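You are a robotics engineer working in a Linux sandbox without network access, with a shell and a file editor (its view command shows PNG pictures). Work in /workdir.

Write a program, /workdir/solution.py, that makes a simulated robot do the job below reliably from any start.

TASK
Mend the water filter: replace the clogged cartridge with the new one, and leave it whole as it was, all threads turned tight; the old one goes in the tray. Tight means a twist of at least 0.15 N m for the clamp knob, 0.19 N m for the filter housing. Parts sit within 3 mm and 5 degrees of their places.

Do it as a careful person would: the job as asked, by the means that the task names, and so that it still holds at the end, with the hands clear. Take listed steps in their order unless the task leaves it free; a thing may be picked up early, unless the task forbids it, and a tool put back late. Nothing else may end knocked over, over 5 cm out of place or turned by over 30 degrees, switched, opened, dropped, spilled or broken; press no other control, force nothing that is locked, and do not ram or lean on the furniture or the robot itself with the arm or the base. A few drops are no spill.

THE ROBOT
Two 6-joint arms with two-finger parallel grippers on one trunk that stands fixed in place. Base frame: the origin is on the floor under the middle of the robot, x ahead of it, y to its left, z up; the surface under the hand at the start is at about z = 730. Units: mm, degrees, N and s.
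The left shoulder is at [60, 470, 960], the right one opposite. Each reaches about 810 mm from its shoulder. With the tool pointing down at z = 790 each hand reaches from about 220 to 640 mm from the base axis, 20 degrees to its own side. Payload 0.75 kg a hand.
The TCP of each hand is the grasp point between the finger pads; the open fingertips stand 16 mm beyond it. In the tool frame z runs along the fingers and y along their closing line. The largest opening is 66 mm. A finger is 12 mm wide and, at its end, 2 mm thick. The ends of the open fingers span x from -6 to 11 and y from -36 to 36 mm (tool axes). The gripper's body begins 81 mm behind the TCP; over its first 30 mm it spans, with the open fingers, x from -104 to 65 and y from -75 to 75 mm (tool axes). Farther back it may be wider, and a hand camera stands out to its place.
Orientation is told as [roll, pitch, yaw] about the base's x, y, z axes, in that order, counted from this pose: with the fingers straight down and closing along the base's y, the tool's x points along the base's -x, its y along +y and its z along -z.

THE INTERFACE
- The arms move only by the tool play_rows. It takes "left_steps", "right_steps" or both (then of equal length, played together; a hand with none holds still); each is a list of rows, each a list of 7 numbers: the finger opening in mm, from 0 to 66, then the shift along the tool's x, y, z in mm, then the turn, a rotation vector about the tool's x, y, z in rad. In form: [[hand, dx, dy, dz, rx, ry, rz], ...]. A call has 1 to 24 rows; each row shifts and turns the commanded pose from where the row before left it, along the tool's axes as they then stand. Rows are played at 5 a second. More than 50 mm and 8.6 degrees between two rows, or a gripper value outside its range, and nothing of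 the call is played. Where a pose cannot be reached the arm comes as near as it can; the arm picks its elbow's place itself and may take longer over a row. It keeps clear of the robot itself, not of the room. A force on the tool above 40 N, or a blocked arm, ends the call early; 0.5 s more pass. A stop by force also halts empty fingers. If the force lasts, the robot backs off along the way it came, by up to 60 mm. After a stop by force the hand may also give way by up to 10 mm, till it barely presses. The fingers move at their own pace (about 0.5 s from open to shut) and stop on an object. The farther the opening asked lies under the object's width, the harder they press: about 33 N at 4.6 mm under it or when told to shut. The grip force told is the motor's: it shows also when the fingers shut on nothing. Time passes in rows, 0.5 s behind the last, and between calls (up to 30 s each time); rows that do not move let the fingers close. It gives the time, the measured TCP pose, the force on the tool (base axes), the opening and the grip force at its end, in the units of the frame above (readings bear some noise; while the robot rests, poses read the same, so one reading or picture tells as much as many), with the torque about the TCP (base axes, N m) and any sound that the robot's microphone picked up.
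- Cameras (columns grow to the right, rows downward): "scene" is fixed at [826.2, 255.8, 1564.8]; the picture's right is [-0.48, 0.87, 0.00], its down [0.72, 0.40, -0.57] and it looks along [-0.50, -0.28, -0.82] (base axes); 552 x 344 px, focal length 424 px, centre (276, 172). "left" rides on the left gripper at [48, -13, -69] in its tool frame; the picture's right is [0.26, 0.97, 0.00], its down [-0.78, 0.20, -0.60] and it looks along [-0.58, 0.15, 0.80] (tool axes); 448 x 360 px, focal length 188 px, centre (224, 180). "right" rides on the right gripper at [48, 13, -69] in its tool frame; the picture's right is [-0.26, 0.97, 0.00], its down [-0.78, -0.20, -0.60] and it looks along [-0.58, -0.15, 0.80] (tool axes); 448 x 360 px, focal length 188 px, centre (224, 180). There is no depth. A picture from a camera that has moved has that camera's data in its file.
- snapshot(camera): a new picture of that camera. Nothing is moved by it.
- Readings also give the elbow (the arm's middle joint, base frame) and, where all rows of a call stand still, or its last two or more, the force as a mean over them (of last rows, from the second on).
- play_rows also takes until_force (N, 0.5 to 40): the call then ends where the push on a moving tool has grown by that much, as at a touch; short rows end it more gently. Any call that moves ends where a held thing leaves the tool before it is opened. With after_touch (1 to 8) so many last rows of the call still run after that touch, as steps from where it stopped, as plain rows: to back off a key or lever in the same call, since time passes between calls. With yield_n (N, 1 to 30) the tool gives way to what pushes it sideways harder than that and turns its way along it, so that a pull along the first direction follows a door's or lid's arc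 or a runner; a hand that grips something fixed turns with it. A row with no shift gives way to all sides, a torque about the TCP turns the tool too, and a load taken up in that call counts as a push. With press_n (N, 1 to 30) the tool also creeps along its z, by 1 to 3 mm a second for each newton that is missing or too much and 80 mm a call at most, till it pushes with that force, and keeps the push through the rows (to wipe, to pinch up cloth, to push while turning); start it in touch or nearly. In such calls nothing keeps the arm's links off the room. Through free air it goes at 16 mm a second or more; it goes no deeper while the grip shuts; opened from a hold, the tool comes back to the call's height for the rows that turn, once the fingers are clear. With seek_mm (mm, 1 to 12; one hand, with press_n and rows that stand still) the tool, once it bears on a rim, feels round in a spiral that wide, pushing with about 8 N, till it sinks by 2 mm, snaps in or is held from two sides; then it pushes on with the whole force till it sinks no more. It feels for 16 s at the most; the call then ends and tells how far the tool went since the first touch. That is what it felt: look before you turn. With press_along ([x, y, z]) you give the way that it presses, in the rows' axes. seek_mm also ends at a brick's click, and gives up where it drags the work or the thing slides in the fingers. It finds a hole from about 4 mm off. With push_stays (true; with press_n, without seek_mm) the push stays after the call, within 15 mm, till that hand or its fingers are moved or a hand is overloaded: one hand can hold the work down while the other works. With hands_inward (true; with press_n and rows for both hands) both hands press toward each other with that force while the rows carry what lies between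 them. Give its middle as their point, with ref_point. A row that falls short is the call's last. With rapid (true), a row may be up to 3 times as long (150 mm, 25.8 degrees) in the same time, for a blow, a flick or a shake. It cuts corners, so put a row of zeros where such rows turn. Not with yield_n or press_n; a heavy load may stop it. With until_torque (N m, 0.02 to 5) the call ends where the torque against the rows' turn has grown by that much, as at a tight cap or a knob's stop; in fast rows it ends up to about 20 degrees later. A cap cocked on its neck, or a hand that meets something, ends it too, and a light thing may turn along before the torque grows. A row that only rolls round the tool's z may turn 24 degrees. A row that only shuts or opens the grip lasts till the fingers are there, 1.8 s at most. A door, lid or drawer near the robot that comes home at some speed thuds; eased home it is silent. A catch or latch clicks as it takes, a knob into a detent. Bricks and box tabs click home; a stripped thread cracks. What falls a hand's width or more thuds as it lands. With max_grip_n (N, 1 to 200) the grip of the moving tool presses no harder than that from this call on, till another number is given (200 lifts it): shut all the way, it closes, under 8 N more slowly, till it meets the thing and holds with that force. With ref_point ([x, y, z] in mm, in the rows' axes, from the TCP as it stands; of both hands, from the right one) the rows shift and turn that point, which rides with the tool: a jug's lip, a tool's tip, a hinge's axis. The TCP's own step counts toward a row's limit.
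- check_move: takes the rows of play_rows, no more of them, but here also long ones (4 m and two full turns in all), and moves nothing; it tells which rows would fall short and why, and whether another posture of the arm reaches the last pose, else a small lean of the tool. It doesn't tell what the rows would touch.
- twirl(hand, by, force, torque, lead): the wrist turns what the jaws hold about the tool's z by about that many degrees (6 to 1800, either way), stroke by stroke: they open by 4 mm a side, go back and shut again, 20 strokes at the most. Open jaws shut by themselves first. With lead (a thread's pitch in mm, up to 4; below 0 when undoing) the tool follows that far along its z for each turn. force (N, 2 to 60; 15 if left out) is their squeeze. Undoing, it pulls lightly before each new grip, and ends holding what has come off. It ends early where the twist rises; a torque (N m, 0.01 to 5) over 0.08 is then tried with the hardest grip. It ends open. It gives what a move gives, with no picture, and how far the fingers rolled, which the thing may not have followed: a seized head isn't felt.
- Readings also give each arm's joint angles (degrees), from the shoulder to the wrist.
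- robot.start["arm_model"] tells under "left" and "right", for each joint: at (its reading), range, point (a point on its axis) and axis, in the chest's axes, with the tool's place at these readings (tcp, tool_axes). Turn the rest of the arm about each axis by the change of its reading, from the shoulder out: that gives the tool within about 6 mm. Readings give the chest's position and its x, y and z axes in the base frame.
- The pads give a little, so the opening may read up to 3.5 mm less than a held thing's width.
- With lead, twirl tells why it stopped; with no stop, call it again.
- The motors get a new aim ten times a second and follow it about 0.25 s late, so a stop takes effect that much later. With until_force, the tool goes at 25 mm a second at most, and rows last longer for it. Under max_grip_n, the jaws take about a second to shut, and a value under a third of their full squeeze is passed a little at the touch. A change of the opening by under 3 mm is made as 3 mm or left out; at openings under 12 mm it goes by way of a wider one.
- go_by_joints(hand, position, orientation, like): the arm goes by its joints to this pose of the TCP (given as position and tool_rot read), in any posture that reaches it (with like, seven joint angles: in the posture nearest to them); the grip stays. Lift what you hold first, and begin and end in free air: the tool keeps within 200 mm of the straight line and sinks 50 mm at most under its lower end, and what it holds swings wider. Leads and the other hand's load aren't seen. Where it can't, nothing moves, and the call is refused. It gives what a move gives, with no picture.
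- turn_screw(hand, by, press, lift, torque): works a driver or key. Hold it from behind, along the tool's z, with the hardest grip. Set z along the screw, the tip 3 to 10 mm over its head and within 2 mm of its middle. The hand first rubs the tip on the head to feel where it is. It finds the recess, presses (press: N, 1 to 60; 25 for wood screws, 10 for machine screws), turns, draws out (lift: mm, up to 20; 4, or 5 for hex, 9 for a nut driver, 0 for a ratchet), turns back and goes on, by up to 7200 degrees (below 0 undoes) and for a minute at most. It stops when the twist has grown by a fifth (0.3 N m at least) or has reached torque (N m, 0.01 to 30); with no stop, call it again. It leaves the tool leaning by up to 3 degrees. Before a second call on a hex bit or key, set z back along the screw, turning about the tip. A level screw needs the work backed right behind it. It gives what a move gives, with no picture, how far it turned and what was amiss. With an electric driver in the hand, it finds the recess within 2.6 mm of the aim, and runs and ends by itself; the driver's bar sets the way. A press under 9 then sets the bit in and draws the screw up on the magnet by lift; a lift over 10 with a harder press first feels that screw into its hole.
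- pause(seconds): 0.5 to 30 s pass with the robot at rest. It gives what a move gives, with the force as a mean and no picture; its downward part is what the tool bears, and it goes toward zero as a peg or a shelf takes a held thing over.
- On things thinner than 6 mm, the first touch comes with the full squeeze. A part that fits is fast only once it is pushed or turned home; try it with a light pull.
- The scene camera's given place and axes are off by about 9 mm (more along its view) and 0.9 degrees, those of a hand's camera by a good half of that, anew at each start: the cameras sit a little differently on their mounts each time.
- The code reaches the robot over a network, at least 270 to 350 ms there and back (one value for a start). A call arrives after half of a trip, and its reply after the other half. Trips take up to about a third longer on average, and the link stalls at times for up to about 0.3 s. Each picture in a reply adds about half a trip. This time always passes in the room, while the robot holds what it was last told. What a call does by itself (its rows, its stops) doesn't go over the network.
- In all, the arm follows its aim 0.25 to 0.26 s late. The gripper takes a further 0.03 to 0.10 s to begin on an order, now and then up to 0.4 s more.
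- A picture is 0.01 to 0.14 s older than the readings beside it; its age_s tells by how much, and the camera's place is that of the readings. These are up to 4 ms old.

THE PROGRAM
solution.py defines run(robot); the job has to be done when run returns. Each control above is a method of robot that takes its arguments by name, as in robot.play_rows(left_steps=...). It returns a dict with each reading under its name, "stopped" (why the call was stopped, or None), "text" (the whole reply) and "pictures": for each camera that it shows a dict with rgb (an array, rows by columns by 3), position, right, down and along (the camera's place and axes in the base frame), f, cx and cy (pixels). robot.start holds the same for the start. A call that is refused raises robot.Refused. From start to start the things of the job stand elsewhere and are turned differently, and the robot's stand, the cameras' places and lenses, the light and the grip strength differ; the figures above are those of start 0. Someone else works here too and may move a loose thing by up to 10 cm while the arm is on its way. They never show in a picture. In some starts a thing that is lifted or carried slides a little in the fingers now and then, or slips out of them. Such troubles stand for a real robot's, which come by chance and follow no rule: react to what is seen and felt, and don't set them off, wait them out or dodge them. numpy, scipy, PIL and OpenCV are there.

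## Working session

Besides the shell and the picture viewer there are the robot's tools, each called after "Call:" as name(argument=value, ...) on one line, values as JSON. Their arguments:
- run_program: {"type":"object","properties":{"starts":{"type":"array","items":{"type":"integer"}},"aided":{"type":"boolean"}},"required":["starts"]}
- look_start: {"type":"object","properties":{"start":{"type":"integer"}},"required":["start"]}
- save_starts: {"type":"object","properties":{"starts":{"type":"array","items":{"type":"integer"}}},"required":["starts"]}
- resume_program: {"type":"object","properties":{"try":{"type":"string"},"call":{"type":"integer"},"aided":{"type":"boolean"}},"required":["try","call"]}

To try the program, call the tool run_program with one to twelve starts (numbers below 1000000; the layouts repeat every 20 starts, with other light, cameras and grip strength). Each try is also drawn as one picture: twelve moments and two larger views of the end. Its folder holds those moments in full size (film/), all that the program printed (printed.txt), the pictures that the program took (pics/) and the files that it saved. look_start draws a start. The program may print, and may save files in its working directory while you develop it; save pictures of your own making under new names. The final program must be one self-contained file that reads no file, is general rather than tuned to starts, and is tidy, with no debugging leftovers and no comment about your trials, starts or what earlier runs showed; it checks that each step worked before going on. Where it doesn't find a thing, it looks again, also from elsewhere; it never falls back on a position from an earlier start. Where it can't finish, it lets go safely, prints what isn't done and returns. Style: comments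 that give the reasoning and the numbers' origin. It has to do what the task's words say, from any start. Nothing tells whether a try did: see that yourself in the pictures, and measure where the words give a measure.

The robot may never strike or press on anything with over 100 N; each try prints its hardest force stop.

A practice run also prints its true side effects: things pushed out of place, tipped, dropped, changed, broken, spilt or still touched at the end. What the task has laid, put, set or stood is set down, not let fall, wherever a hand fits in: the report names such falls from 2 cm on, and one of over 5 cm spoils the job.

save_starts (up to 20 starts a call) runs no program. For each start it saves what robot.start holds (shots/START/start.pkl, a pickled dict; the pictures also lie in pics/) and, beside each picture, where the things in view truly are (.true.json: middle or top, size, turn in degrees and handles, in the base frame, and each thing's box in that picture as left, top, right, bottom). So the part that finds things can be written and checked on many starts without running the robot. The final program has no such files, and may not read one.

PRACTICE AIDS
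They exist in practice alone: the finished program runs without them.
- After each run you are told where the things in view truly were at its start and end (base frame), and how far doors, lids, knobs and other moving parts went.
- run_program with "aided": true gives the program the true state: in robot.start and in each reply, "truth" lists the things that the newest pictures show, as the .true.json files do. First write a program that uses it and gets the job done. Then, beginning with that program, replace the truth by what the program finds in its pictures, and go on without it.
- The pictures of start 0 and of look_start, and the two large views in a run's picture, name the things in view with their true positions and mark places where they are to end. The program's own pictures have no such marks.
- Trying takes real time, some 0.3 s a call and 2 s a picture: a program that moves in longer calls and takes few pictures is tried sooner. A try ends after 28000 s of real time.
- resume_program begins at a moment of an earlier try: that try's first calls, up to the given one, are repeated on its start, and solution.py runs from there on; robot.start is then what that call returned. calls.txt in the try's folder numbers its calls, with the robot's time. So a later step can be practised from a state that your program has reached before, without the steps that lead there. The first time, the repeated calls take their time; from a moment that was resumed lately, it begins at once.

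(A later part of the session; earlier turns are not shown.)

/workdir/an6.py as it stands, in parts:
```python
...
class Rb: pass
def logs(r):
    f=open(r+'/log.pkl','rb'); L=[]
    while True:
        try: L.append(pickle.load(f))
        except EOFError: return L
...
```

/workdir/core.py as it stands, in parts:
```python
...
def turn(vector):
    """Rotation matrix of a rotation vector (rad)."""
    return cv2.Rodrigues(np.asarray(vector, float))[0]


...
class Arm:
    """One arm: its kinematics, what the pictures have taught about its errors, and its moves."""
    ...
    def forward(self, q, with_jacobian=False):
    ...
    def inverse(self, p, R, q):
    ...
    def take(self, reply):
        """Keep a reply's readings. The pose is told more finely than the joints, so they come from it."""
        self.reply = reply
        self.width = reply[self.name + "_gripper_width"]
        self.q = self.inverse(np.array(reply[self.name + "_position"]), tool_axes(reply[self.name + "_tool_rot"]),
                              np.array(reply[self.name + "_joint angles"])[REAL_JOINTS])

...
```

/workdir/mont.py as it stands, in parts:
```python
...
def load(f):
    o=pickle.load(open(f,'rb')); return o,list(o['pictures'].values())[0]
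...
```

```bash
cd /workdir; cat core.py
```

```text
import cv2
import numpy as np
from scipy.optimize import least_squares
from scipy.spatial.transform import Rotation

UP = np.array([0.0, 0.0, 1.0])
TABLE = 730.0


# ---------------------------------------------------------------- geometry

def turn(vector):
    """Rotation matrix of a rotation vector (rad)."""
    return cv2.Rodrigues(np.asarray(vector, float))[0]


def rotvec(matrix):
    return Rotation.from_matrix(matrix).as_rotvec()


def about_z(degrees):
    return turn(UP * np.radians(degrees))


def tool_axes(rpy):
    """The tool's axes (columns) for a [roll, pitch, yaw] reading."""
    return Rotation.from_euler("xyz", rpy, degrees=True).as_matrix() @ np.diag([-1.0, 1.0, -1.0])


def leaning(yaw, lean):
    """Tool axes with a level closing line and the fingers leaning out toward `yaw`."""
    return tool_axes([0.0, -lean, yaw])


def heading(vector):
    return float(np.degrees(np.arctan2(vector[1], vector[0])))


def at_height(point, z):
    return np.array([point[0], point[1], z], float)


def rings(profile, count=48):
    """Points on the rims (radius, height) of a body of revolution."""
    a = np.arange(count) * 2 * np.pi / count
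    return np.vstack([np.c_[r * np.cos(a), r * np.sin(a), np.full(count, z)] for r, z in profile])


def slab(x0, x1, y0, y1, z0, z1, corner, bevel=0.0):
    """Points on a box with rounded corners and rounded top edges."""
    points = []
    middles = [(x1 - corner, y1 - corner), (x0 + corner, y1 - corner),
               (x0 + corner, y0 + corner), (x1 - corner, y0 + corner)]
    for k, (x, y) in enumerate(middles):
        for a in np.radians(90 * k + np.array([0, 30, 60, 90])):
            for z, inset in [(z0, 0), (z1 - bevel, 0), (z1 - 0.3 * bevel, 0.3 * bevel), (z1, bevel)]:
                points.append([x + (corner - inset) * np.cos(a), y + (corner - inset) * np.sin(a), z])
    return np.array(points)


# ---------------------------------------------------------------- colours

def tone(c):
    """Warmth (log red/blue), greenness and brightness: ratios, so that shade changes them little."""
    c = c + 8.0
    log = np.log(c)
    return log[..., 0] - log[..., 2], log[..., 1] - (log[..., 0] + log[..., 2]) / 2, c.mean(-1) - 8.0


def blue(c):
    warm, _, light = tone(c)
    return (warm < -0.45) & (light > 25)


def white(c):
    warm, green, light = tone(c)
    return (abs(warm) < 0.27) & (abs(green) < 0.12) & (light > 85)


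def wood(c):
    warm, _, light = tone(c)
    return (warm > 0.3) & (light > 45)


def finger(c):
    warm, _, light = tone(c)
    return (light < 75) & (warm > -0.45) & (warm < 0.6)


def lit(c):
    return c.max(-1) > 85


def behind_blue(c):
    return ~blue(c) & (c.mean(-1) > 55)


# ---------------------------------------------------------------- pictures

class View:
    """A picture and the pose (p, R) of the camera that took it."""

    def __init__(self, picture):
        self.rgb = picture["rgb"].astype(np.float32)
        self.p = np.array(picture["position"], float)
        self.R = Rotation.from_matrix(np.array([picture[k] for k in ("right", "down", "along")]).T).as_matrix()
        self.f = picture["f"]
        self.centre = np.array([picture["cx"], picture["cy"]]) - 0.5    # pixel middles are whole numbers

    def project(self, points):
        local = (np.asarray(points, float) - self.p) @ self.R
        return self.centre + self.f * local[..., :2] / np.maximum(local[..., 2:], 5.0)

    def on_level(self, pixels, z):
        """Where the rays of these pixels meet the level plane at height z."""
        pixels = np.asarray(pixels, float)
        ray = np.concatenate([(pixels - self.centre) / self.f, np.ones(pixels.shape[:-1] + (1,))], -1) @ self.R.T
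        return self.p + ray * ((z - self.p[2]) / ray[..., 2:])

    def colours(self, pixels):
        """Colours at a 2-D array of pixel places, and which of them lie in the picture."""
        u, v = pixels[..., 0].astype(np.float32), pixels[..., 1].astype(np.float32)
        rows, columns = self.rgb.shape[:2]
        inside = (u > 0) & (u < columns - 1) & (v > 0) & (v < rows - 1)
        return cv2.remap(self.rgb, u, v, cv2.INTER_LINEAR, borderMode=cv2.BORDER_REPLICATE), inside

    def edges(self, pixels, normals, reach, inner, outer):
        """Sub-pixel offsets along the normals to a step from the colour `inner` to `outer`."""
        t = np.arange(-reach - 3, reach + 3.01, 0.5)
        c, seen = self.colours(pixels[:, None] + t[None, :, None] * normals[:, None])
        t = t[5:-5]
        allowed = inner(c[:, :-10]) & outer(c[:, 10:]) & seen[:, :-10] & seen[:, 10:]
        step = np.linalg.norm(c[:, 7:-3] - c[:, 3:-7], axis=2) * allowed
        best = np.argmax(step * (1 - 0.5 * abs(t) / (reach + 1)), axis=1)
        row = np.arange(len(pixels))
        # The share of the outer colour, summed over 5 px, places the edge whatever the blur.
        part = c[row[:, None], best[:, None] + np.arange(11)]
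        low = part[:, :2].mean(1)
        rise = part[:, -2:].mean(1) - low
        share = ((part - low[:, None]) * rise[:, None]).sum(2) / np.maximum((rise * rise).sum(1), 1)[:, None]
        return t[best] + (5.5 - np.clip(share, 0, 1).sum(1)) / 2, step[row, best] > 8

    def outline(self, points, gap=2.5):
        """3-D samples on the silhouette of a convex body, `gap` px apart, and their outward normals."""
        uv = self.project(points)
        a = cv2.convexHull(uv.astype(np.float32), returnPoints=False)[:, 0]
        b = np.roll(a, -1)
        side = uv[b] - uv[a]
        length = np.maximum(np.linalg.norm(side, axis=1), 1e-9)
        run = np.r_[0, np.cumsum(length)]
        t = np.linspace(0, run[-1], int(np.clip(run[-1] / gap, 8, 600)), endpoint=False)
        k = np.clip(np.searchsorted(run, t, "right") - 1, 0, len(a) - 1)
        share = (t - run[k]) / length[k]
        depth = np.maximum((points - self.p) @ self.R[:, 2], 5.0)
        share = share * depth[a[k]] / (share * depth[a[k]] + (1 - share) * depth[b[k]])
        samples = points[a[k]] + share[:, None] * (points[b[k]] - points[a[k]])
        return samples, np.c_[side[k, 1], -side[k, 0]] / length[k, None]

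    def match(self, shapes, reach, p=np.zeros(3), R=np.eye(3)):
        """Silhouette samples of a thing at the pose (p, R), in its own frame, with their normals and edges."""
        found = []
        for points, inner, outer in shapes:
            samples, normals = self.outline(points @ R.T + p)
            pixels = self.project(samples)
            offset, ok = self.edges(pixels, normals, reach, inner, outer)
            found.append(np.c_[(samples - p) @ R, normals, pixels + offset[:, None] * normals][ok])
        return np.vstack(found)

    def misfit(self, matches, p=np.zeros(3), R=np.eye(3)):
        return ((self.project(matches[:, :3] @ R.T + p) - matches[:, 5:]) * matches[:, 3:5]).sum(1)


def robust_fit(match, misfit, start, root_info, reaches):
    """Fit parameters to picture edges, searching ever closer round the outline.

    match(x, reach) pairs the model with edges and misfit(x, matches) gives their distances in px.
    root_info weighs the departure from `start`. Returns the parameters, their information
    matrix and the last distances.
    """
    x = np.array(start, float)
    for reach in reaches:
        matches = match(x, reach)
        scale = max(0.5, reach / 4)
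        # Neighbouring samples share their errors, so each counts as if it were 1.5 px off.
        sigma = max(1.5, reach / 2)
        for _ in range(3):
            r = misfit(x, matches)
            weight = 1 / np.sqrt(1 + (r / scale) ** 2) / sigma
            jacobian = np.array([(misfit(x + d, matches) - r) / 0.01 for d in np.eye(len(x)) * 0.01]).T
            a = np.vstack([jacobian * weight[:, None], root_info])
            x = x - np.linalg.lstsq(a, np.r_[r * weight, root_info @ (x - start)], rcond=None)[0]
    return x, a.T @ a, misfit(x, matches)


# ---------------------------------------------------------------- the arms

# The three straight silhouette edges of a fingertip, in tool axes with y counted from the inner face:
# outer side, tip, inner side. Measured from the hand cameras' pictures at several openings.
FINGER_EDGES = np.array([[[12.4, 13.0, -9.0], [7.7, 3.5, 13.5]],
                         [[5.3, 0.1, 16.0], [-1.0, 0.1, 16.0]],
                         [[-3.6, 0.4, 12.8], [-16.8, 4.0, -24.0]]])
REAL_JOINTS = [0, 1, 3, 4, 5, 6]            # the model's third joint is a dummy
# Half the band (degrees) in which friction holds each joint against its command; from free moves.
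STICK = np.array([0.15, 1.14, 0.58, 0.15, 0.3, 0.25])


class Arm:
    """One arm: its kinematics, what the pictures have taught about its errors, and its moves."""

    def __init__(self, robot, name):
        self.robot, self.name = robot, name
        start = robot.start
        model, chest = start["arm_model"][name], np.array(start["chest position"])
        self.q0 = np.array(model["at"])[REAL_JOINTS]
        self.points = np.array(model["point"])[REAL_JOINTS] + chest
        axes = np.array(model["axis"])[REAL_JOINTS]
        self.axes = axes / np.linalg.norm(axes, axis=1)[:, None]
        self.tcp0 = np.array(model["tcp"]) + chest
        self.axes0 = Rotation.from_matrix(np.array(model["tool_axes"]).T).as_matrix()
        self.shoulder = self.points[1]
        self.q = self.q0
        self.take(start)
        self.opening = 66.0
        self.command = self.forward(self.q)         # rows are relative, so the command has to be tracked
        self.sag = np.zeros(6)                      # middle of each joint's friction band
        self.way = np.zeros(6)                      # which way each joint was last driven
        view = View(start["pictures"][name])
        p, R = self.command
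        self.given_mount = R.T @ (view.p - p), R.T @ view.R
        self.mount = self.given_mount
        # Errors of the readings: six joint offsets (degrees) and a shift (mm), kept by a Kalman filter.
        self.error = np.zeros(9)
        self.doubt = np.diag([3.0, 1.0, 1.0, 3.0, 3.0, 3.0, 20.0, 20.0, 10.0]) ** 2
        self.seen_at = self.q

    def forward(self, q, with_jacobian=False):
        R, t, axes, points = np.eye(3), np.zeros(3), [], []
        for axis, point, angle in zip(self.axes, self.points, np.radians(q - self.q0)):
            axes.append(R @ axis)
            points.append(R @ point + t)
            step = turn(axis * angle)
            t = t + R @ (point - step @ point)
            R = R @ step
        p = R @ self.tcp0 + t
        if with_jacobian:
            return p, R @ self.axes0, np.vstack([np.cross(axes, p - np.array(points)).T, np.transpose(axes)])
        return p, R @ self.axes0

    def inverse(self, p, R, q):
        q = np.array(q, float)
        for _ in range(40):
            here, axes, jacobian = self.forward(q, True)
            step = np.degrees(np.linalg.solve(jacobian, np.r_[p - here, rotvec(R @ axes.T)]))
            q += step * min(1.0, 12 / max(abs(step).max(), 1e-9))
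            if abs(step).max() < 1e-3:
                return q
        raise ValueError("the %s arm cannot reach %s" % (self.name, np.round(p)))

    def take(self, reply):
        """Keep a reply's readings. The pose is told more finely than the joints, so they come from it."""
        self.reply = reply
        self.width = reply[self.name + "_gripper_width"]
        self.q = self.inverse(np.array(reply[self.name + "_position"]), tool_axes(reply[self.name + "_tool_rot"]),
                              np.array(reply[self.name + "_joint angles"])[REAL_JOINTS])

    def pose(self, q=None, error=None):
        """The true pose of the tool at these joint readings."""
        error = self.error if error is None else error
        p, R = self.forward((self.q if q is None else q) + error[:6])
        return p + error[6:], R

    def joints_for(self, p, R, near):
        return self.inverse(p - self.error[6:], R, near + self.error[:6]) - self.error[:6]

    def bearing(self, point):
        return heading(point - self.shoulder)

    # ---- seeing

    def picture(self):
        """A picture of the hand's camera, placed where the camera is believed to be."""
        view = View(self.robot.snapshot(camera=self.name)["pictures"][self.name])
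        R = view.R @ self.given_mount[1].T
        self.q = self.inverse(view.p - R @ self.given_mount[0], R, self.q)
        self.place_camera(view, self.error)
        return view

    def place_camera(self, view, error):
        p, R = self.pose(error=error)
        view.p, view.R = p + R @ self.mount[0], R @ self.mount[1]

    def find_mount(self, views):
        """Find how the camera really sits on the hand, from the open fingers in its pictures."""
        share = np.linspace(0, 1, 14)[:, None]
        half = np.vstack([a + share * (b - a) for a, b in FINGER_EDGES]) + [0, self.width / 2, 0]
        along = np.repeat(FINGER_EDGES[:, 1] - FINGER_EDGES[:, 0], len(share), axis=0) / 50
        samples = np.vstack([half, half * [1, -1, 1]])
        along = np.vstack([along, along * [-1, 1, -1]])

        def mount(x):
            return self.given_mount[0] + x[:3], turn(np.radians(x[3:])) @ self.given_mount[1]

        def match(x, reach):
            found = []
            for view in views:
                view.p, view.R = mount(x)
                pixels = view.project(samples)
                side = view.project(samples + along) - pixels
                normals = np.c_[-side[:, 1], side[:, 0]] / np.linalg.norm(side, axis=1)[:, None]
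                offset, ok = view.edges(pixels, normals, reach, finger, lit)
                found.append(np.c_[samples, normals, pixels + offset[:, None] * normals][ok])
            return np.vstack(found)

        def misfit(x, matches):
            views[0].p, views[0].R = mount(x)
            return views[0].misfit(matches)

        # The mount is told to be off by some 5 mm and half a degree.
        x, _, r = robust_fit(match, misfit, np.zeros(6), np.diag([1 / 15] * 3 + [1.0] * 3), (30, 20, 10, 5, 3, 2))
        self.mount = mount(x)
        return (abs(r) < 0.7).sum() / len(samples) / len(views)

    def sight(self, view, shapes, reaches=(6, 3, 2)):
        """Correct the arm's errors by a picture of things whose places are known. Gives the edges that fit."""
        # The errors change with the posture: by about 1 mm and 0.15 degrees over a move of 20 degrees.
        moved = min(1.5, 0.3 + abs(self.q - self.seen_at)[:5].max() / 20)
        doubt = self.doubt + np.diag(np.array([0.02, 0.05, 0.05, 0.15, 0.15, 0.15, 0.7, 0.7, 1.0]) * moved) ** 2

        def match(x, reach):
            self.place_camera(view, x)
            return view.match(shapes, reach)

        def misfit(x, matches):
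            self.place_camera(view, x)
            return view.misfit(matches)

        x, info, r = robust_fit(match, misfit, self.error, np.linalg.cholesky(np.linalg.inv(doubt)).T, reaches)
        good = int((abs(r) < 0.8).sum())
        if good >= 25 and good > 0.6 * len(r):
            self.error, self.doubt, self.seen_at = x, np.linalg.inv(info), self.q
        else:
            good = 0
        self.place_camera(view, self.error)
        return good

    # ---- moving

    def play(self, commands, **options):
        """Play joint commands as rows, one row each."""
        for first in range(0, len(commands), 24):
            rows = []
            p, R = self.command
            for q in commands[first:first + 24]:
                p2, R2 = self.forward(q)
                rows.append([float(v) for v in (self.opening, *(R.T @ (p2 - p)), *rotvec(R.T @ R2))])
                p, R = p2, R2
            self.take(self.robot.play_rows(**{self.name + "_steps": rows}, **options))
            self.command = p, R
            if self.reply["stopped"]:
                self.command = self.forward(self.q)
                return

    def follow(self, poses, rest=1, **options):
        """Go through true poses, a row each. Each joint is led by its friction band so that it keeps up."""
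        q, commands = self.q, []
        for p, R in poses:
            following = self.joints_for(p, R, q)
            change = following - q
            self.way = np.where(abs(change) > 0.02, np.sign(change), self.way)
            q = following
            commands.append(q + self.sag + STICK * self.way)
        self.play(commands + commands[-1:] * rest, **options)
        return q

    def line(self, p, R, step=20.0):
        """Poses on the straight way to (p, R): `step` mm and 5 degrees apart at most."""
        here, axes = self.pose()
        swing = rotvec(R @ axes.T)
        count = int(np.ceil(max(1, np.linalg.norm(p - here) / step, np.degrees(np.linalg.norm(swing)) / 5)))
        return [(here + (p - here) * s, turn(swing * s) @ axes) for s in np.arange(1, count + 1) / count]

    def move(self, p, R=None, step=20.0, within=None):
        """Go straight to a true pose through free air; with `within` (mm), correct till it is that near."""
        p = np.asarray(p, float)
        R = self.pose()[1] if R is None else R
        for _ in range(5):
            before = self.q
            aim = self.follow(self.line(p, R, step))
            # A joint that has come along sits at the edge of its band, which shows where the band lies.
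            came = (self.q - before) * self.way > 0.15
            self.sag = np.where(came, self.sag + 0.7 * (aim - self.q), self.sag)
            if within is None or np.linalg.norm(self.pose()[0] - p) < within:
                break

    def grip(self, opening, **options):
        self.opening = float(opening)
        self.take(self.robot.play_rows(**{self.name + "_steps": [[self.opening, 0, 0, 0, 0, 0, 0]]}, **options))
```

```bash
cd /workdir; cat dev.py; cat mk.sh; cat e_common.py; cat e5.py; cat e6.py; cat e7.py
```

```text
# ======== dev only
import pickle, os, sys, time, traceback
np.set_printoptions(precision=1, suppress=True, linewidth=200)
def say(*a): print(*a,file=open('out.txt','a'))
class Log:
    def __init__(s,robot,n=0):
        s.r=robot; s.start=robot.start; s.Refused=robot.Refused; s.n=n; s.log=[]; s.last=robot.start; s.arms={}
        pickle.dump(robot.start,open('start.pkl','wb'))
    def __getattr__(s,name):
        if name.startswith('__'): raise AttributeError(name)
        def call(**k):
            o=getattr(s.r,name)(**k); s.n+=1
            if name=='snapshot':
                o2=dict(o); o2['last']={a:b for a,b in s.last.items() if a!='pictures'}
                a=s.arms.get(k['camera'])
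                if a: o2['arm']={x:y for x,y in a.__dict__.items() if x not in('robot','reply')}
                pickle.dump(o2,open(f"s_{s.n:03d}_{k['camera']}.pkl",'wb')); print(s.n,'snap',k['camera'],file=open('calls.log','a'))
            elif 'clock' in o:
                s.last=o; h=k.get('hand') or ('left' if 'left_steps' in k else 'right')
                ex={a:b for a,b in o.items() if a not in s.start and a!='truth' and 'elbow' not in a and 'allow' not in a and 'mean' not in a}
                print(f"{s.n} {name[:5]} {h[0]} t={o['clock']:.0f} p={o[h+'_position']} r={o[h+'_tool_rot']} F={o[h+'_contact_force']} T={o[h+'_wrist_torque']} w={o[h+'_gripper_width']} g={o[h+'_gripper_force']} {o['stopped'] or ''} {ex or ''}".replace(', ',','),file=open('calls.log','a'))
                pickle.dump((s.n,name,k,{a:b for a,b in o.items() if a!='pictures'}),open('log.pkl','ab'))
            return o
        return call
def save_state(log,name,arms,**more):
    pickle.dump((log.n,{a.name:{x:y for x,y in a.__dict__.items() if x!='robot'} for a in arms},more),open(f'state_{name}.pkl','wb')); say('STATE',name,'call',log.n)
def load_state(robot,path):
    n,arms,more=pickle.load(open(path,'rb')); log=Log(robot,n); out={}
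    for k,d in arms.items():
        a=Arm.__new__(Arm); a.__dict__.update(d); a.robot=log; out[k]=a; log.arms[k]=a
    return log,out,more
def truth(o,name,near=None):
    ts=[x for x in o['truth'] if x['name']==name]
    if near is not None: ts.sort(key=lambda x:np.linalg.norm(np.array(x['centre'][:2])-near[:2]))
    return ts[0] if ts else None
def filter_shapes(c,c2,housing=True):
    R=about_z(heading(c-c2)-90); T=lambda P:P@R.T+at_height(c,0); S=[]
    for y in (0,-100)[0 if housing else 1:]:
        S.append((T(rings([(28.7,864.6),(28.7,884)])+[0,y,0]),blue,behind_blue)); S.append((T(rings([(28.6,764.4),(28.6,776)])+[0,y,0]),blue,white))
    S.append((T(slab(-60,61.5,-187,77,730,762,4.8,4.8)),white,wood)); return S
def show(a,tag=''):
    p,R=a.pose(); o=a.reply; h=a.name; e=Rotation.from_matrix(R@np.diag([-1.,1,-1])).as_euler('xyz',degrees=True)
    say(a.robot.n,tag,h[0],'p',p,'r',e,'F',np.array(o[h+'_contact_force']),'T',o[h+'_wrist_torque'],'w',a.width,'g',o[h+'_gripper_force'],o['stopped'] or '',[l for l in o['text'].split('\n') if not l.startswith(('left','right','chest','clock'))] or '')
#!/bin/sh
cat core.py dev.py "$@" > solution.py && python3 -m py_compile solution.py
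def roll(a,deg,step=20.,**opt):
    n=int(np.ceil(abs(deg)/step))
    for i in range(0,n,23):
        k=min(23,n-i); rows=[[a.opening,0,0,0,0,0,-np.radians(deg/n)]]*k+[[a.opening,0,0,0,0,0,0]]
        a.take(a.robot.play_rows(**{a.name+'_steps':rows},**opt)); p,R=a.command; a.command=p,R@turn([0,0,-np.radians(deg/n*k)])
def bear(a,dz):
    p,R=a.pose(); q=a.joints_for(p+UP*dz,R,a.q); d=q-a.q; a.way=np.where(abs(d)>.01*abs(dz),np.sign(d),0)
    a.play([q+a.sag+STICK*a.way]*2)
def roll(a,deg,step=20.,**opt):
    n=int(np.ceil(abs(deg)/step))
    for i in range(0,n,23):
        k=min(23,n-i); rows=[[a.opening,0,0,0,0,0,-np.radians(deg/n)]]*k+[[a.opening,0,0,0,0,0,0]]
        a.take(a.robot.play_rows(**{a.name+'_steps':rows},**opt)); p,R=a.command; a.command=p,R@turn([0,0,-np.radians(deg/n*k)])
def bear(a,dz):
    p,R=a.pose(); q=a.joints_for(p+UP*dz,R,a.q); d=q-a.q; a.way=np.where(abs(d)>.01*abs(dz),np.sign(d),0)
    a.play([q+a.sag+STICK*a.way]*2)
def run(robot):
    log,A,m=load_state(robot,'/workdir/runs/004_start5/state_a.pkl'); r=A['right']; l=A['left']; c=m['c']; c2=m['c2']; b=r.bearing(c); u=about_z(b)@[1,0,0]
    z=876
    for k in range(4):
        roll(r,-120 if k==0 else -240); r.move(at_height(c,z),leaning(b-120,0),within=1); show(r,'at')
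        r.grip(0); bear(r,3); show(r,'bear'); roll(r,240); show(r,'rolled'); z+=8/3
        say(truth(log.snapshot(camera='scene'),'filter housing',c))
        if k<3: r.grip(66)
    r.picture(); roll(r,-0.1)
    p,R=r.pose(); r.move(p+UP*12,R,step=4); show(r,'up'); r.picture()
    roll(r,-120); r.move(at_height(c,p[2]+20),leaning(b,0),step=5);  show(r,'up'); r.picture()
    r.move(at_height(c,996),leaning(b,0),step=8); show(r,'up'); r.picture(); say(truth(log.snapshot(camera='scene'),'filter housing',c))
    s=np.array([340,-250,0]); bs=r.bearing(s)
    r.move(at_height(s,996),leaning(bs,0)); r.move(at_height(s,860),leaning(bs,0)); r.picture(); show(r)
    for zz in (850,845,840,836): r.move(at_height(s,zz),leaning(bs,0),step=4) if zz>844 else r.follow([(at_height(s,zz),leaning(bs,0))]*2); show(r,f'down{zz}')
    r.grip(66); r.picture(); r.move(at_height(s,950),leaning(bs,0)); r.picture()
    S=filter_shapes(c,c2,False)
    r.move(at_height(c-40*u,950),leaning(b,0)); say(r.sight(r.picture(),S))
    r.move(at_height(c,895),leaning(b,0),within=1); say(r.sight(r.picture(),S))
    save_state(log,'b',[l,r],c=c,c2=c2,s=s)
    r.move(at_height(c-70*u,980),leaning(b,0))
    l.move(at_height(c+[-40,60,0],890),leaning(-55,45)); l.picture(); log.snapshot(camera='scene')
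def T(log,name,c):
    t=truth(log.snapshot(camera='right'),name,c); say('   ',name,t and (t['centre'],t['yaw'],t['tilt'],t['foot_top_z'])); return t
def setdown(r,s,z):
    R=leaning(r.bearing(s),0); p=r.pose()[0]
    r.move(at_height(s,p[2]),R); r.move(at_height(s,z+12),R,within=1.5); r.picture()
    for zz in (6,3,0,-2): r.follow([(at_height(s,z+zz),R)]*2); show(r,f'down{zz}')
    r.grip(min(66,r.width+20)); r.move(at_height(s,z+25),R,step=8); r.picture(); r.move(at_height(s,930),R); r.grip(66)
def run(robot):
    log,A,m=load_state(robot,'/workdir/runs/006_start5/state_b.pkl'); r=A['right']; l=A['left']; c=m['c']; c2=m['c2']; b=r.bearing(c); u=about_z(b)@[1,0,0]
    S=filter_shapes(c,c2,False); z=870; r.grip(42); l.move(at_height(c+[-60,110,0],900),leaning(-55,45))
    for k in range(9):
        roll(r,-120 if k==0 else -240); r.move(at_height(c,z),leaning(b-120,0),within=1); show(r,'at')
        r.grip(0); bear(r,2.5); show(r,'bear'); roll(r,240); show(r,'rolled')
        t=T(log,'clamp knob',c); z=t['foot_top_z'][1]-1
        bear(r,4); show(r,'test'); t=T(log,'clamp knob',c)
        if t['foot_top_z'][1]-1>z+1.5: break
        r.grip(42)
    p,R=r.pose(); r.move(p+UP*12,R,step=4); roll(r,-120); r.picture(); l.picture()
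    r.move(at_height(c,920),leaning(b,0),step=8); T(log,'clamp knob',c); l.picture()
    sk=np.array([330,-160,0]); setdown(r,sk,730+18)
    r.move(at_height(c,895),leaning(b,0),within=1); say(r.sight(r.picture(),S)); r.grip(42)
    r.move(at_height(c,880),leaning(b,0),within=1); r.move(at_height(c,857),leaning(b,0),step=6,within=1); r.picture(); r.grip(0); show(r,'plate'); r.picture()
    r.move(at_height(c,900),leaning(b,0),step=4); show(r); T(log,'seal plate',c); l.picture(); r.move(at_height(c,925),leaning(b,0))
    sp=np.array([330,-90,0]); setdown(r,sp,730+21)
    r.move(at_height(c,885),leaning(b,0),within=1); say(r.sight(r.picture(),S)); l.picture()
    r.move(at_height(c,832),leaning(b,0),step=6,within=1); r.picture(); r.grip(0,max_grip_n=15); show(r,'cart')
    for zz in (836,840,846,860): r.follow([(at_height(c,zz),leaning(b,0))]*2); show(r,f'up{zz}')
    r.move(at_height(c,945),leaning(b,0),step=6); T(log,'clogged cartridge',c); l.picture()
    so=np.array([340,-10,0]); l.move([300,300,1000],leaning(0,0)); setdown(r,so,730+68)
    r.move(at_height(c,895),leaning(b,0),within=1); say(r.sight(r.picture(),S))
    save_state(log,'c',[l,r],c=c,c2=c2,s=m['s'],sk=sk,sp=sp,so=so)
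    r.move(at_height(c-45*u,850),leaning(b-20,0)); say(r.sight(r.picture(),S))
def T(log,name,c):
    t=truth(log.snapshot(camera='right'),name,c); say('   ',name,t and (t['centre'],t['yaw'],t['tilt'],t['foot_top_z'])); return t
def run(robot):
    log,A,m=load_state(robot,'/workdir/runs/006_start5/state_b.pkl'); r=A['right']; l=A['left']; c=m['c']; c2=m['c2']; b=r.bearing(c); u=about_z(b)@[1,0,0]
    S=filter_shapes(c,c2,False); z=870; r.grip(42); l.move(at_height(c+[-100,160,0],900),leaning(-55,45))
    roll(r,-150); r.move(at_height(c,880),leaning(b-150,0),within=1);  r.move(at_height(c,z),leaning(b-150,0),within=1); show(r,'at')
    r.way=np.zeros(6); r.play([r.q+r.sag]*2); show(r,'neutral')
    r.grip(0); show(r,'grip'); zs=[]
    for k in range(15):
        if k: roll(r,-300); r.grip(0)
        if k>=2: bear(r,.8 if k<5 else 0.3); show(r,'bear')
        roll(r,300); show(r,'rolled')
        t=T(log,'clamp knob',c); zs.append(t['centre'][2]+sum(t['foot_top_z']))
        save_state(log,f'k{k}',[l,r],**m)
        if k>6 and (zs[-1]==zs[-3] or zs[-1]>zs[-2]+5): break
        r.grip(38)
    l.picture()
```

```bash
cd /workdir; cat an6.py; ls runs; cat e9.py; sed -n 1,200p runs/011_start5/out.txt | cut -c1-200 | head -70
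```

```text
import sys,pickle,numpy as np
from core import *
np.set_printoptions(precision=2,suppress=True,linewidth=200)
class Rb: pass
def logs(r):
    f=open(r+'/log.pkl','rb'); L=[]
    while True:
        try: L.append(pickle.load(f))
        except EOFError: return L
if __name__=='__main__':
  r=sys.argv[1]; rb=Rb(); rb.start=pickle.load(open(r+'/start.pkl','rb')); a=Arm(rb,'right'); p,R=a.command; prev=a.q
  for n,name,k,o in logs(r):
    if 'right_steps' not in k: continue
    for row in k['right_steps']: p=p+R@row[1:4]; R=R@turn(row[4:])
    a.take(o); qc=a.inverse(p,R,a.q)
    if any(int(x.split('-')[0])<=n<=int(x.split('-')[1]) for x in sys.argv[2:]): print(n,len(k['right_steps']),'t%.1f'%o['clock'],'dq',(a.q-prev)[[0,1,2,4]],'e',(qc-a.q)[[0,1,2,4]],'F',o['right_contact_force'])
    prev=a.q
002_start5
003_start4
003_start5
003_start8
004_start5
005_start5
006_start5
007_start5
008_start5
009_start5
010_start4
010_start5
011_start4
011_start5
def run(robot):
    log=Log(robot); r=Arm(log,'right'); log.arms=dict(right=r)
    c=np.array([400,-50,880.]); b=r.bearing(c); R=leaning(b,0); B=about_z(b).T
    r.move(c+UP*100,R); r.move(c,R); r.move(c+UP*50,R); say('sag',np.round(r.sag,2).tolist())
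    def neutral(): r.way=np.zeros(6); r.play([r.q+r.sag]*1)
    for name,hop,step,ff,rest in (('ff20/5',20,5,1,1),('ff10/5',10,5,1,1),('ff10/2',10,2,1,1),('ff20/20',20,20,1,1),('no20/5',20,5,0,1),('half20/5',20,5,.5,1),('ff20/5r0',20,5,1,0)):
        E=[];E2=[]
        for k in range(7):
            q1=r.joints_for(c+UP*hop,R,r.q); q0=r.joints_for(c,R,r.q); w=np.sign(q0-q1)*(abs(q0-q1)>.03)
            cm=[q1+r.sag-STICK*w*ff]*3+[r.joints_for(c+UP*z,R,r.q)+r.sag+STICK*w*ff for z in np.arange(hop-step,-.1,-step)]
            r.play(cm+cm[-1:]*rest); E.append(B@(r.pose()[0]-c)); neutral(); E2.append(B@(r.pose()[0]-c))
        say(name,'mean',np.mean(E,0),'sd',np.round(np.std(E,0),2).tolist(),'neutral shift',np.mean(np.array(E2)-E,0),np.round(np.std(np.array(E2)-E,0),2).tolist(),'dq',np.round(q0-q1,2).tolist())
    # vertical tracking in small steps
    for ff in (1,0):
        r.move(c+UP*40,R); r.move(c+UP*20,R,step=5); o=[]
        for z in np.arange(17,-10,-3):
            q=r.joints_for(c+UP*z,R,r.q); r.play([q+r.sag+STICK*w*ff]); o.append(np.round(B@(r.pose()[0]-c-UP*z),1).tolist())
        say('steps',ff,o)
sag [2.37, 1.46, 3.51, 0.16, -4.25, 1.42]
```

```bash
cd /workdir; cat > an8.py <<'E'
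import sys,pickle,numpy as np
from an6 import *
r=sys.argv[1]; rb=Rb(); rb.start=pickle.load(open(r+'/start.pkl','rb')); a=Arm(rb,'right'); p,R=a.command
E=[];T=[];N=[]
for n,name,k,o in logs(r):
    if 'right_steps' not in k: continue
    for row in k['right_steps']: p=p+R@row[1:4]; R=R@turn(row[4:])
    a.take(o); qc=a.inverse(p,R,a.q); J=a.forward(a.q,True)[2]; J[:3]/=1000
    t=J.T@np.r_[o['right_contact_force'],o['right_wrist_torque']]
    E.append(qc-a.q);T.append(t);N.append(n)
    if n%int(sys.argv[2])==0 or n<8: print(n,len(k['right_steps']),'e',qc-a.q,'tau',t)
E=np.array(E);T=np.array(T)
m=slice(0,int(sys.argv[3]))
for j in range(6):
    c=np.polyfit(E[m,j],T[m,j],1); print(j,c,np.std(np.polyval(c,E[m,j])-T[m,j]),np.std(T[m,j]))
E
python3 an8.py runs/011_start4 3 50; cat runs/011_start4/out.txt | cut -c1-400
```

```text
1 12 e [ 0.09  0.44 -0.17  0.   -0.01 -0.01] tau [-0.4   1.45  3.32 -0.2   2.75  0.02]
2 6 e [-0.09  0.3   0.91  0.1  -0.7   0.1 ] tau [-0.15 -1.47 -0.98 -0.09 -0.01 -0.01]
3 4 e [-0.06 -2.74  1.12  0.05 -0.77 -0.27] tau [ 0.42  1.86  0.96  0.12 -0.18  0.01]
4 8 e [ 0.05  0.49  0.51  0.13 -0.5  -0.18] tau [ 0.02 -0.94 -0.98 -0.01 -0.28 -0.05]
5 1 e [ 0.08 -1.34  0.85  0.03 -0.62 -0.03] tau [ 0.26 -0.89 -2.4   0.14 -1.7   0.02]
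6 8 e [ 0.07  0.62  0.19  0.03 -0.3  -0.13] tau [ 0.39 -1.4  -1.15  0.11 -0.22  0.02]
7 1 e [ 0.07 -1.31  0.84  0.03 -0.64 -0.04] tau [ 0.17 -0.16 -1.68  0.13 -1.39  0.04]
9 1 e [ 0.01 -1.39  0.04  0.03 -0.16 -0.09] tau [ 0.53 -0.91 -2.99  0.25 -2.1  -0.  ]
12 8 e [ 0.06  0.8  -0.26  0.03  0.27 -0.15] tau [ 0.12 -1.46 -1.18  0.04 -0.21 -0.01]
15 1 e [ 0.07 -1.41  0.61  0.03 -0.51  0.06] tau [ 0.37 -0.62 -2.39  0.17 -1.72  0.01]
18 6 e [ 0.07  0.46  0.25 -0.07 -0.09 -0.11] tau [ 0.26 -1.9  -1.23  0.1  -0.02  0.01]
21 1 e [ 0.07 -1.24  0.41  0.03 -0.38  0.07] tau [-0.01 -0.92 -2.33  0.06 -1.57  0.04]
24 6 e [ 0.13  0.54  0.23  0.13 -0.26 -0.1 ] tau [-0.44 -1.53 -1.13 -0.21 -0.13 -0.  ]
27 1 e [ 0.08 -1.32  0.63  0.03 -0.53  0.07] tau [-0.12 -0.06 -1.12 -0.   -0.99  0.01]
30 6 e [ 0.16  0.59  0.26  0.03 -0.34  0.25] tau [ 0.05 -1.39 -0.88  0.02  0.04  0.01]
33 1 e [ 0.08 -1.31  0.01  0.04 -0.01 -0.03] tau [ 0.05 -0.67 -2.61  0.11 -1.89  0.03]
36 9 e [ 0.02  0.35 -0.17  0.14 -0.07  0.09] tau [-0.26  0.82  3.05 -0.11  2.21  0.02]
39 1 e [ 0.05 -1.44  0.36  0.04 -0.43 -0.05] tau [-0.23 -0.9  -2.8  -0.07 -1.93  0.01]
42 9 e [ 0.23  0.44  0.36  0.03 -0.19  0.32] tau [ 0.22 -1.47 -1.32  0.13 -0.35  0.01]
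45 1 e [ 0.07 -1.38  0.95  0.03 -0.78 -0.03] tau [-0.04 -0.41 -2.06 -0.   -1.57 -0.01]
48 5 e [-0.01  0.54  0.07  0.14 -0.4   0.06] tau [ 0.07 -1.56 -1.09 -0.01 -0.12 -0.  ]
51 1 e [ 0.1  -1.33  0.34  0.04 -0.32 -0.01] tau [ 0.05 -0.63 -2.26  0.07 -1.58 -0.01]
54 5 e [ 0.12  0.85  0.11  0.13 -0.35  0.2 ] tau [-0.43 -1.65 -1.21 -0.17 -0.15 -0.01]
57 1 e [ 0.09 -1.31  1.12  0.03 -0.82 -0.01] tau [ 0.14  0.02 -0.13  0.09 -0.15  0.02]
60 8 e [ 0.1  -0.78  0.92  0.23 -0.65  0.16] tau [-0.   -0.63 -1.53 -0.05 -0.93 -0.02]
63 1 e [ 0.04 -1.45  0.57 -0.07 -0.43 -0.04] tau [-0.26 -0.56 -2.26 -0.07 -1.63  0.02]
66 8 e [ 0.08 -0.58  0.07  0.24 -0.29  0.13] tau [-0.51 -1.29 -2.1  -0.24 -1.14  0.02]
69 1 e [ 0.08 -1.33 -0.03 -0.07 -0.15 -0.01] tau [-0.28 -0.62 -2.66 -0.09 -1.96  0.03]
72 8 e [ 0.13 -0.36 -0.36  0.03  0.21  0.23] tau [ 0.02 -1.09 -2.08 -0.05 -1.2  -0.  ]
75 1 e [ 0.06 -1.39  0.39  0.04 -0.41 -0.05] tau [ 0.   -0.27 -2.15  0.03 -1.64  0.02]
78 8 e [ 0.13  0.32 -1.02  0.13  0.7   0.2 ] tau [ 0.   -0.86 -0.95 -0.02 -0.3   0.01]
81 1 e [ 0.08 -1.46 -0.08  0.04 -0.07 -0.02] tau [-0.22 -0.57 -2.55 -0.05 -1.85 -0.  ]
84 8 e [ 0.15  0.64 -1.16  0.03  0.71  0.25] tau [-0.26 -1.23 -1.74 -0.14 -0.83 -0.03]
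87 1 e [ 0.04 -1.39 -0.47  0.04  0.05 -0.07] tau [-0.51 -0.86 -3.04 -0.21 -2.12 -0.01]
90 7 e [ 0.05  0.84 -0.99  0.03  0.26  0.15] tau [-0.24 -0.15  1.31 -0.07  1.3   0.01]
93 1 e [ 0.15 -1.36 -0.54 -0.06  0.09  0.06] tau [ 0.55 -1.13 -3.21  0.28 -2.14  0.02]
96 7 e [ 0.14  1.24 -1.29  0.03  0.76  0.13] tau [-0.31 -1.29 -0.84 -0.14  0.02  0.02]
99 1 e [ 0.06 -1.3  -1.22  0.04  0.51 -0.05] tau [ 0.31 -0.69 -3.17  0.15 -2.28 -0.02]
102 4 e [ 0.34  0.95 -1.81  0.08  0.91  0.36] tau [0.09 1.1  2.83 0.03 1.97 0.02]
105 1 e [ 0.19  1.07 -1.42  0.03  0.42  0.09] tau [ 0.08  0.47  1.83 -0.03  1.6  -0.01]
108 1 e [ 0.19  1.03 -0.87  0.03  0.41  0.09] tau [-0.02 -1.1  -0.9  -0.   -0.14 -0.  ]
111 1 e [ 0.22  1.01 -0.97  0.03  0.53  0.12] tau [-0.21 -1.78 -1.35 -0.11 -0.21  0.01]
114 6 e [ 0.4   1.23 -1.27 -0.12  0.52  0.45] tau [ 0.27 -1.58 -1.4   0.07 -0.38 -0.01]
117 1 e [ 0.25  0.75 -1.23  0.09  0.6   0.22] tau [-0.18 -0.82 -1.13 -0.02 -0.49  0.02]
120 1 e [ 0.25  1.   -0.84  0.09  0.27  0.21] tau [ 0.48 -1.34 -0.81  0.24  0.06  0.02]
123 1 e [ 0.22  1.   -1.    0.09  0.43  0.08] tau [-0.6  -1.28 -1.22 -0.2  -0.35 -0.02]
0 [0.4  0.06] 0.2890559706343775 0.28988025995933675
1 [-0.43 -1.07] 0.6355056368692591 0.7667686246358578
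2 [-0.9  -0.98] 1.15514730680834 1.2034195449443035
3 [-0.37  0.06] 0.11373940891970222 0.11549927017112947
4 [ 1.73 -0.07] 0.8666258090442656 0.9867506438044353
5 [0.02 0.01] 0.0183588456644184 0.018553704926459212
sag [0.05, -1.34, 1.28, -0.07, -0.85, -0.03]
ff20/5 mean [-3.2 -0.5 -1. ] sd [0.44, 0.12, 0.34] neutral shift [-2.  -0.4 -3.7] [0.72, 0.19, 1.49] dq [-0.0, 0.91, 2.22, -0.0, -3.13, 0.0]
ff10/5 mean [-3.2 -1.1 -1.5] sd [0.4, 0.45, 0.66] neutral shift [-2.1 -0.5 -3.5] [0.54, 0.12, 1.03] dq [-0.0, 0.48, 1.06, -0.0, -1.54, 0.0]
ff10/2 mean [-3.5 -1.  -2.7] sd [0.68, 0.61, 1.17] neutral shift [-1.9 -0.5 -3.9] [0.87, 0.08, 1.87] dq [-0.0, 0.48, 1.06, -0.0, -1.54, 0.0]
ff20/20 mean [-2.9 -0.9 -1.8] sd [1.28, 0.56, 1.8] neutral shift [-1.6 -0.5 -2.6] [1.06, 0.28, 1.87] dq [-0.0, 0.91, 2.22, -0.0, -3.13, 0.0]
no20/5 mean [-2.1 -1.2  0.6] sd [0.86, 0.17, 1.37] neutral shift [-2.9 -0.3 -5.6] [0.92, 0.27, 1.88] dq [-0.0, 0.91, 2.22, -0.0, -3.13, 0.0]
half20/5 mean [-3.7 -1.5 -0.2] sd [0.83, 0.13, 2.13] neutral shift [-4.1 -0.4 -8. ] [0.78, 0.14, 1.43] dq [-0.0, 0.91, 2.22, -0.0, -3.13, 0.0]
ff20/5r0 mean [-5.6 -0.9 -3.2] sd [0.77, 0.43, 0.74] neutral shift [ -6.2  -0.5 -11.1] [0.65, 0.22, 1.3] dq [-0.0, 0.91, 2.22, -0.0, -3.13, 0.0]
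steps 1 [[-2.6, -1.7, -1.2], [-1.9, -1.7, -0.1], [0.5, -1.7, 2.5], [0.5, -1.7, 2.9], [0.5, -1.7, 2.4], [0.4, -1.6, 2.1], [-0.2, -1.7, 1.3], [0.4, -2.0, 1.7], [-0.1, -1.8, 1.8]]
steps 0 [[-0.1, -2.8, 4.2], [0.8, -2.9, 7.0], [2.1, -2.9, 9.8], [2.8, -2.7, 11.4], [3.0, -2.8, 13.4], [3.1, -2.9, 14.1], [3.9, -2.6, 14.3], [4.0, -2.8, 14.2], [3.2, -2.7, 13.3]]
```

```bash
cd /workdir; head -12 runs/011_start4/calls.txt | cut -c1-400; python3 - <<'E'
from an6 import *
L=logs('runs/011_start4')
for n,name,k,o in L[3:6]:
    print(n,np.round(k['right_steps'],4).tolist()); print(o['text'])
E
python3 an6.py runs/011_start4 4-30
```

```text
1 3.1 s play_rows
2 5.1 s play_rows
3 6.7 s play_rows
4 9.1 s play_rows
5 10.1 s play_rows
6 12.5 s play_rows
7 13.5 s play_rows
8 15.9 s play_rows
9 16.9 s play_rows
10 19.3 s play_rows
11 20.4 s play_rows
12 22.8 s play_rows
4 [[66.0, 1.7813, 1.4429, 29.3508, 0.0037, -0.0024, 0.0002], [66.0, 0.0, 0.0, 0.0, 0.0, 0.0, 0.0], [66.0, 0.0, 0.0, 0.0, 0.0, 0.0, 0.0], [66.0, 6.4359, 0.0446, 32.2356, -0.0, 0.0496, -0.0001], [66.0, 0.0701, 0.0067, 4.9763, -0.0, -0.0, -0.0], [66.0, 0.0679, 0.0067, 4.9749, -0.0, -0.0, -0.0], [66.0, 0.0658, 0.0067, 4.9735, -0.0, -0.0, -0.0], [66.0, 0.0, 0.0, 0.0, 0.0, 0.0, 0.0]]
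clock: 9.1
left_position: [336.1, 112.5, 1022.5]
left_tool_rot: [0.6, 0.4, 0.0]
left_contact_force: [-0.7, 0.1, -0.6]
left_wrist_torque: [-0.05, -0.04, 0.01]
left_gripper_width: 66.1
left_gripper_force: 0.1
left_joint angles: [52.3, 19.1, 0.0, 71.3, 0.0, 90.4, 52.3]
left_elbow: [153.9, 347.9, 1224.1]
right_position: [398.7, -52.7, 879.6]
right_tool_rot: [-0.2, 0.0, 50.9]
right_contact_force: [1.7, 2.0, 1.8]
right_wrist_torque: [-0.18, 0.16, 0.05]
right_gripper_width: 66.1
right_gripper_force: 0.0
right_joint angles: [51.0, 41.9, 0.0, 60.6, -0.2, 77.6, 0.1]
right_elbow: [214.1, -280.2, 1143.9]
right joints allow a turn about the tool's z of: [170.0, -170.0]
chest position: [-0.1, 0.0, 960.0]
chest axes: [[1.0, 0.0, 0.0], [0.0, 1.0, 0.0], [0.0, 0.0, 1.0]]
5 [[66.0, -0.1431, -0.702, -13.217, 0.0035, -0.0248, 0.0018]]
clock: 10.1
left_position: [336.0, 112.5, 1022.5]
left_tool_rot: [0.6, 0.4, 0.0]
left_contact_force: [-1.7, -0.4, -0.7]
left_wrist_torque: [-0.08, -0.09, 0.01]
left_gripper_width: 66.1
left_gripper_force: 0.0
left_joint angles: [52.3, 19.1, 0.0, 71.3, 0.0, 90.4, 52.3]
left_elbow: [153.9, 347.9, 1224.1]
right_position: [398.4, -54.0, 877.4]
right_tool_rot: [-0.3, 0.2, 50.9]
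right_contact_force: [5.1, 7.1, 0.4]
right_wrist_torque: [-0.01, 0.06, -0.02]
right_gripper_width: 66.1
right_gripper_force: 0.0
right_joint angles: [51.0, 41.9, 0.0, 61.0, -0.3, 77.5, 0.1]
right_elbow: [214.1, -280.2, 1143.9]
right joints allow a turn about the tool's z of: [170.0, -170.0]
chest position: [-0.1, 0.0, 960.0]
chest axes: [[1.0, 0.0, 0.0], [0.0, 1.0, 0.0], [0.0, 0.0, 1.0]]
6 [[66.0, -5.7369, 0.5292, -34.093, -0.0035, -0.0248, -0.0015], [66.0, 0.0, 0.0, 0.0, 0.0, 0.0, 0.0], [66.0, 0.0, 0.0, 0.0, 0.0, 0.0, 0.0], [66.0, 6.4359, 0.0446, 32.2356, -0.0, 0.0496, -0.0001], [66.0, 0.0701, 0.0067, 4.9763, -0.0, -0.0, -0.0], [66.0, 0.0679, 0.0067, 4.9749, -0.0, -0.0, -0.0], [66.0, 0.0658, 0.0067, 4.9735, -0.0, -0.0, -0.0], [66.0, 0.0, 0.0, 0.0, 0.0, 0.0, 0.0]]
clock: 12.5
left_position: [336.0, 112.5, 1022.5]
left_tool_rot: [0.7, 0.4, 0.0]
left_contact_force: [-0.7, 0.0, 0.2]
left_wrist_torque: [-0.04, -0.04, 0.01]
left_gripper_width: 66.1
left_gripper_force: 0.1
left_joint angles: [52.3, 19.1, 0.0, 71.3, 0.0, 90.5, 52.3]
left_elbow: [153.9, 347.9, 1224.1]
right_position: [398.2, -53.1, 879.1]
right_tool_rot: [-0.1, 0.0, 50.9]
right_contact_force: [0.8, 2.2, 2.7]
right_wrist_torque: [-0.2, 0.11, -0.02]
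right_gripper_width: 66.1
right_gripper_force: 0.0
right_joint angles: [51.0, 41.7, 0.0, 60.9, -0.1, 77.4, 0.0]
right_elbow: [214.1, -280.2, 1143.9]
right joints allow a turn about the tool's z of: [170.0, -170.0]
chest position: [-0.1, 0.0, 960.0]
chest axes: [[1.0, 0.0, 0.0], [0.0, 1.0, 0.0], [0.0, 0.0, 1.0]]
4 8 t9.1 dq [ 0.13  0.21  9.16 -9.57] e [ 0.05  0.49  0.51 -0.5 ] F [1.7, 2.0, 1.8]
5 1 t10.1 dq [-0.03 -0.    0.44 -0.23] e [ 0.08 -1.34  0.85 -0.62] F [5.1, 7.1, 0.4]
6 8 t12.5 dq [ 0.   -0.12 -0.11  0.03] e [ 0.07  0.62  0.19 -0.3 ] F [0.8, 2.2, 2.7]
7 1 t13.5 dq [-0.02 -0.03  0.44 -0.21] e [ 0.07 -1.31  0.84 -0.64] F [4.3, 5.9, -0.7]
8 8 t15.9 dq [ 0.03  0.09 -0.53  0.14] e [ 0.06  0.56  0.28 -0.23] F [1.6, 1.1, 3.1]
9 1 t16.9 dq [ 0.04  0.05  1.25 -0.69] e [ 0.01 -1.39  0.04 -0.16] F [6.5, 9.6, 0.2]
10 8 t19.3 dq [-0.03 -0.38 -0.71  0.4 ] e [ 0.05  0.89 -0.25  0.07] F [1.2, 0.8, 3.6]
11 1 t20.4 dq [ 0.   -0.01  0.75 -0.34] e [ 0.05 -1.33  0.53 -0.52] F [5.4, 7.4, 0.5]
12 8 t22.8 dq [-0.01  0.1  -0.74  0.14] e [ 0.06  0.8  -0.26  0.27] F [1.2, 1.8, 2.8]
13 1 t23.7 dq [-0.01  0.05  0.74 -0.38] e [ 0.06 -1.39  0.54 -0.47] F [6.5, 7.3, 0.4]
14 8 t26.1 dq [ 0.02  0.19 -1.23  0.84] e [ 0.05  0.56  0.23 -0.18] F [0.9, 0.9, 3.0]
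15 1 t27.2 dq [-0.02  0.07  0.67 -0.35] e [ 0.07 -1.41  0.61 -0.51] F [5.5, 7.9, 0.0]
16 8 t29.6 dq [ 0.01  0.06 -0.93  0.47] e [ 0.06  0.43  0.49 -0.31] F [0.5, 1.8, 1.9]
17 1 t30.6 dq [ 0.   -0.06  0.72 -0.46] e [ 0.05 -1.27  0.56 -0.39] F [3.1, 4.1, -0.4]
18 6 t32.6 dq [-0.01  0.04 -0.48  0.24] e [ 0.07  0.46  0.25 -0.09] F [0.5, 1.4, 3.8]
19 1 t33.6 dq [-0.02 -0.04  0.59 -0.35] e [ 0.07 -1.29  0.69 -0.51] F [5.6, 6.5, -0.1]
20 6 t35.6 dq [-0.03  0.11 -0.83  0.52] e [ 0.12  0.39  0.49 -0.27] F [1.2, 2.0, 2.5]
21 1 t36.6 dq [-0.02 -0.1   0.87 -0.47] e [ 0.07 -1.24  0.41 -0.38] F [5.3, 6.6, 0.6]
22 6 t38.6 dq [-0.   -0.1  -0.55  0.46] e [ 0.15  0.59  0.17 -0.26] F [0.9, 1.3, 2.3]
23 1 t39.6 dq [-0.    0.04  0.97 -0.51] e [ 0.05 -1.38  0.32 -0.35] F [5.2, 6.3, 0.0]
24 6 t41.6 dq [ 0.02  0.01 -1.02  0.51] e [ 0.13  0.54  0.23 -0.26] F [1.8, 0.9, 3.0]
25 1 t42.7 dq [-0.03  0.04  0.7  -0.25] e [ 0.08 -1.38  0.58 -0.6 ] F [5.8, 7.4, 0.5]
26 6 t44.7 dq [ 0.02 -0.05 -0.83  0.48] e [ 0.13  0.55  0.35 -0.49] F [0.0, 1.3, 3.2]
27 1 t45.7 dq [-0.03 -0.02  0.65 -0.33] e [ 0.08 -1.32  0.63 -0.53] F [3.2, 3.6, -0.7]
28 6 t47.7 dq [-0.03  0.03 -0.26 -0.26] e [ 0.19  0.54 -0.03  0.1 ] F [0.5, 2.3, 2.3]
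29 1 t48.7 dq [-0.01 -0.02  0.38 -0.17] e [ 0.06 -1.32  0.9  -0.69] F [4.0, 7.1, -0.2]
30 6 t50.7 dq [ 0.04 -0.03 -0.67  0.6 ] e [ 0.16  0.59  0.26 -0.34] F [0.6, 0.9, 2.9]
```

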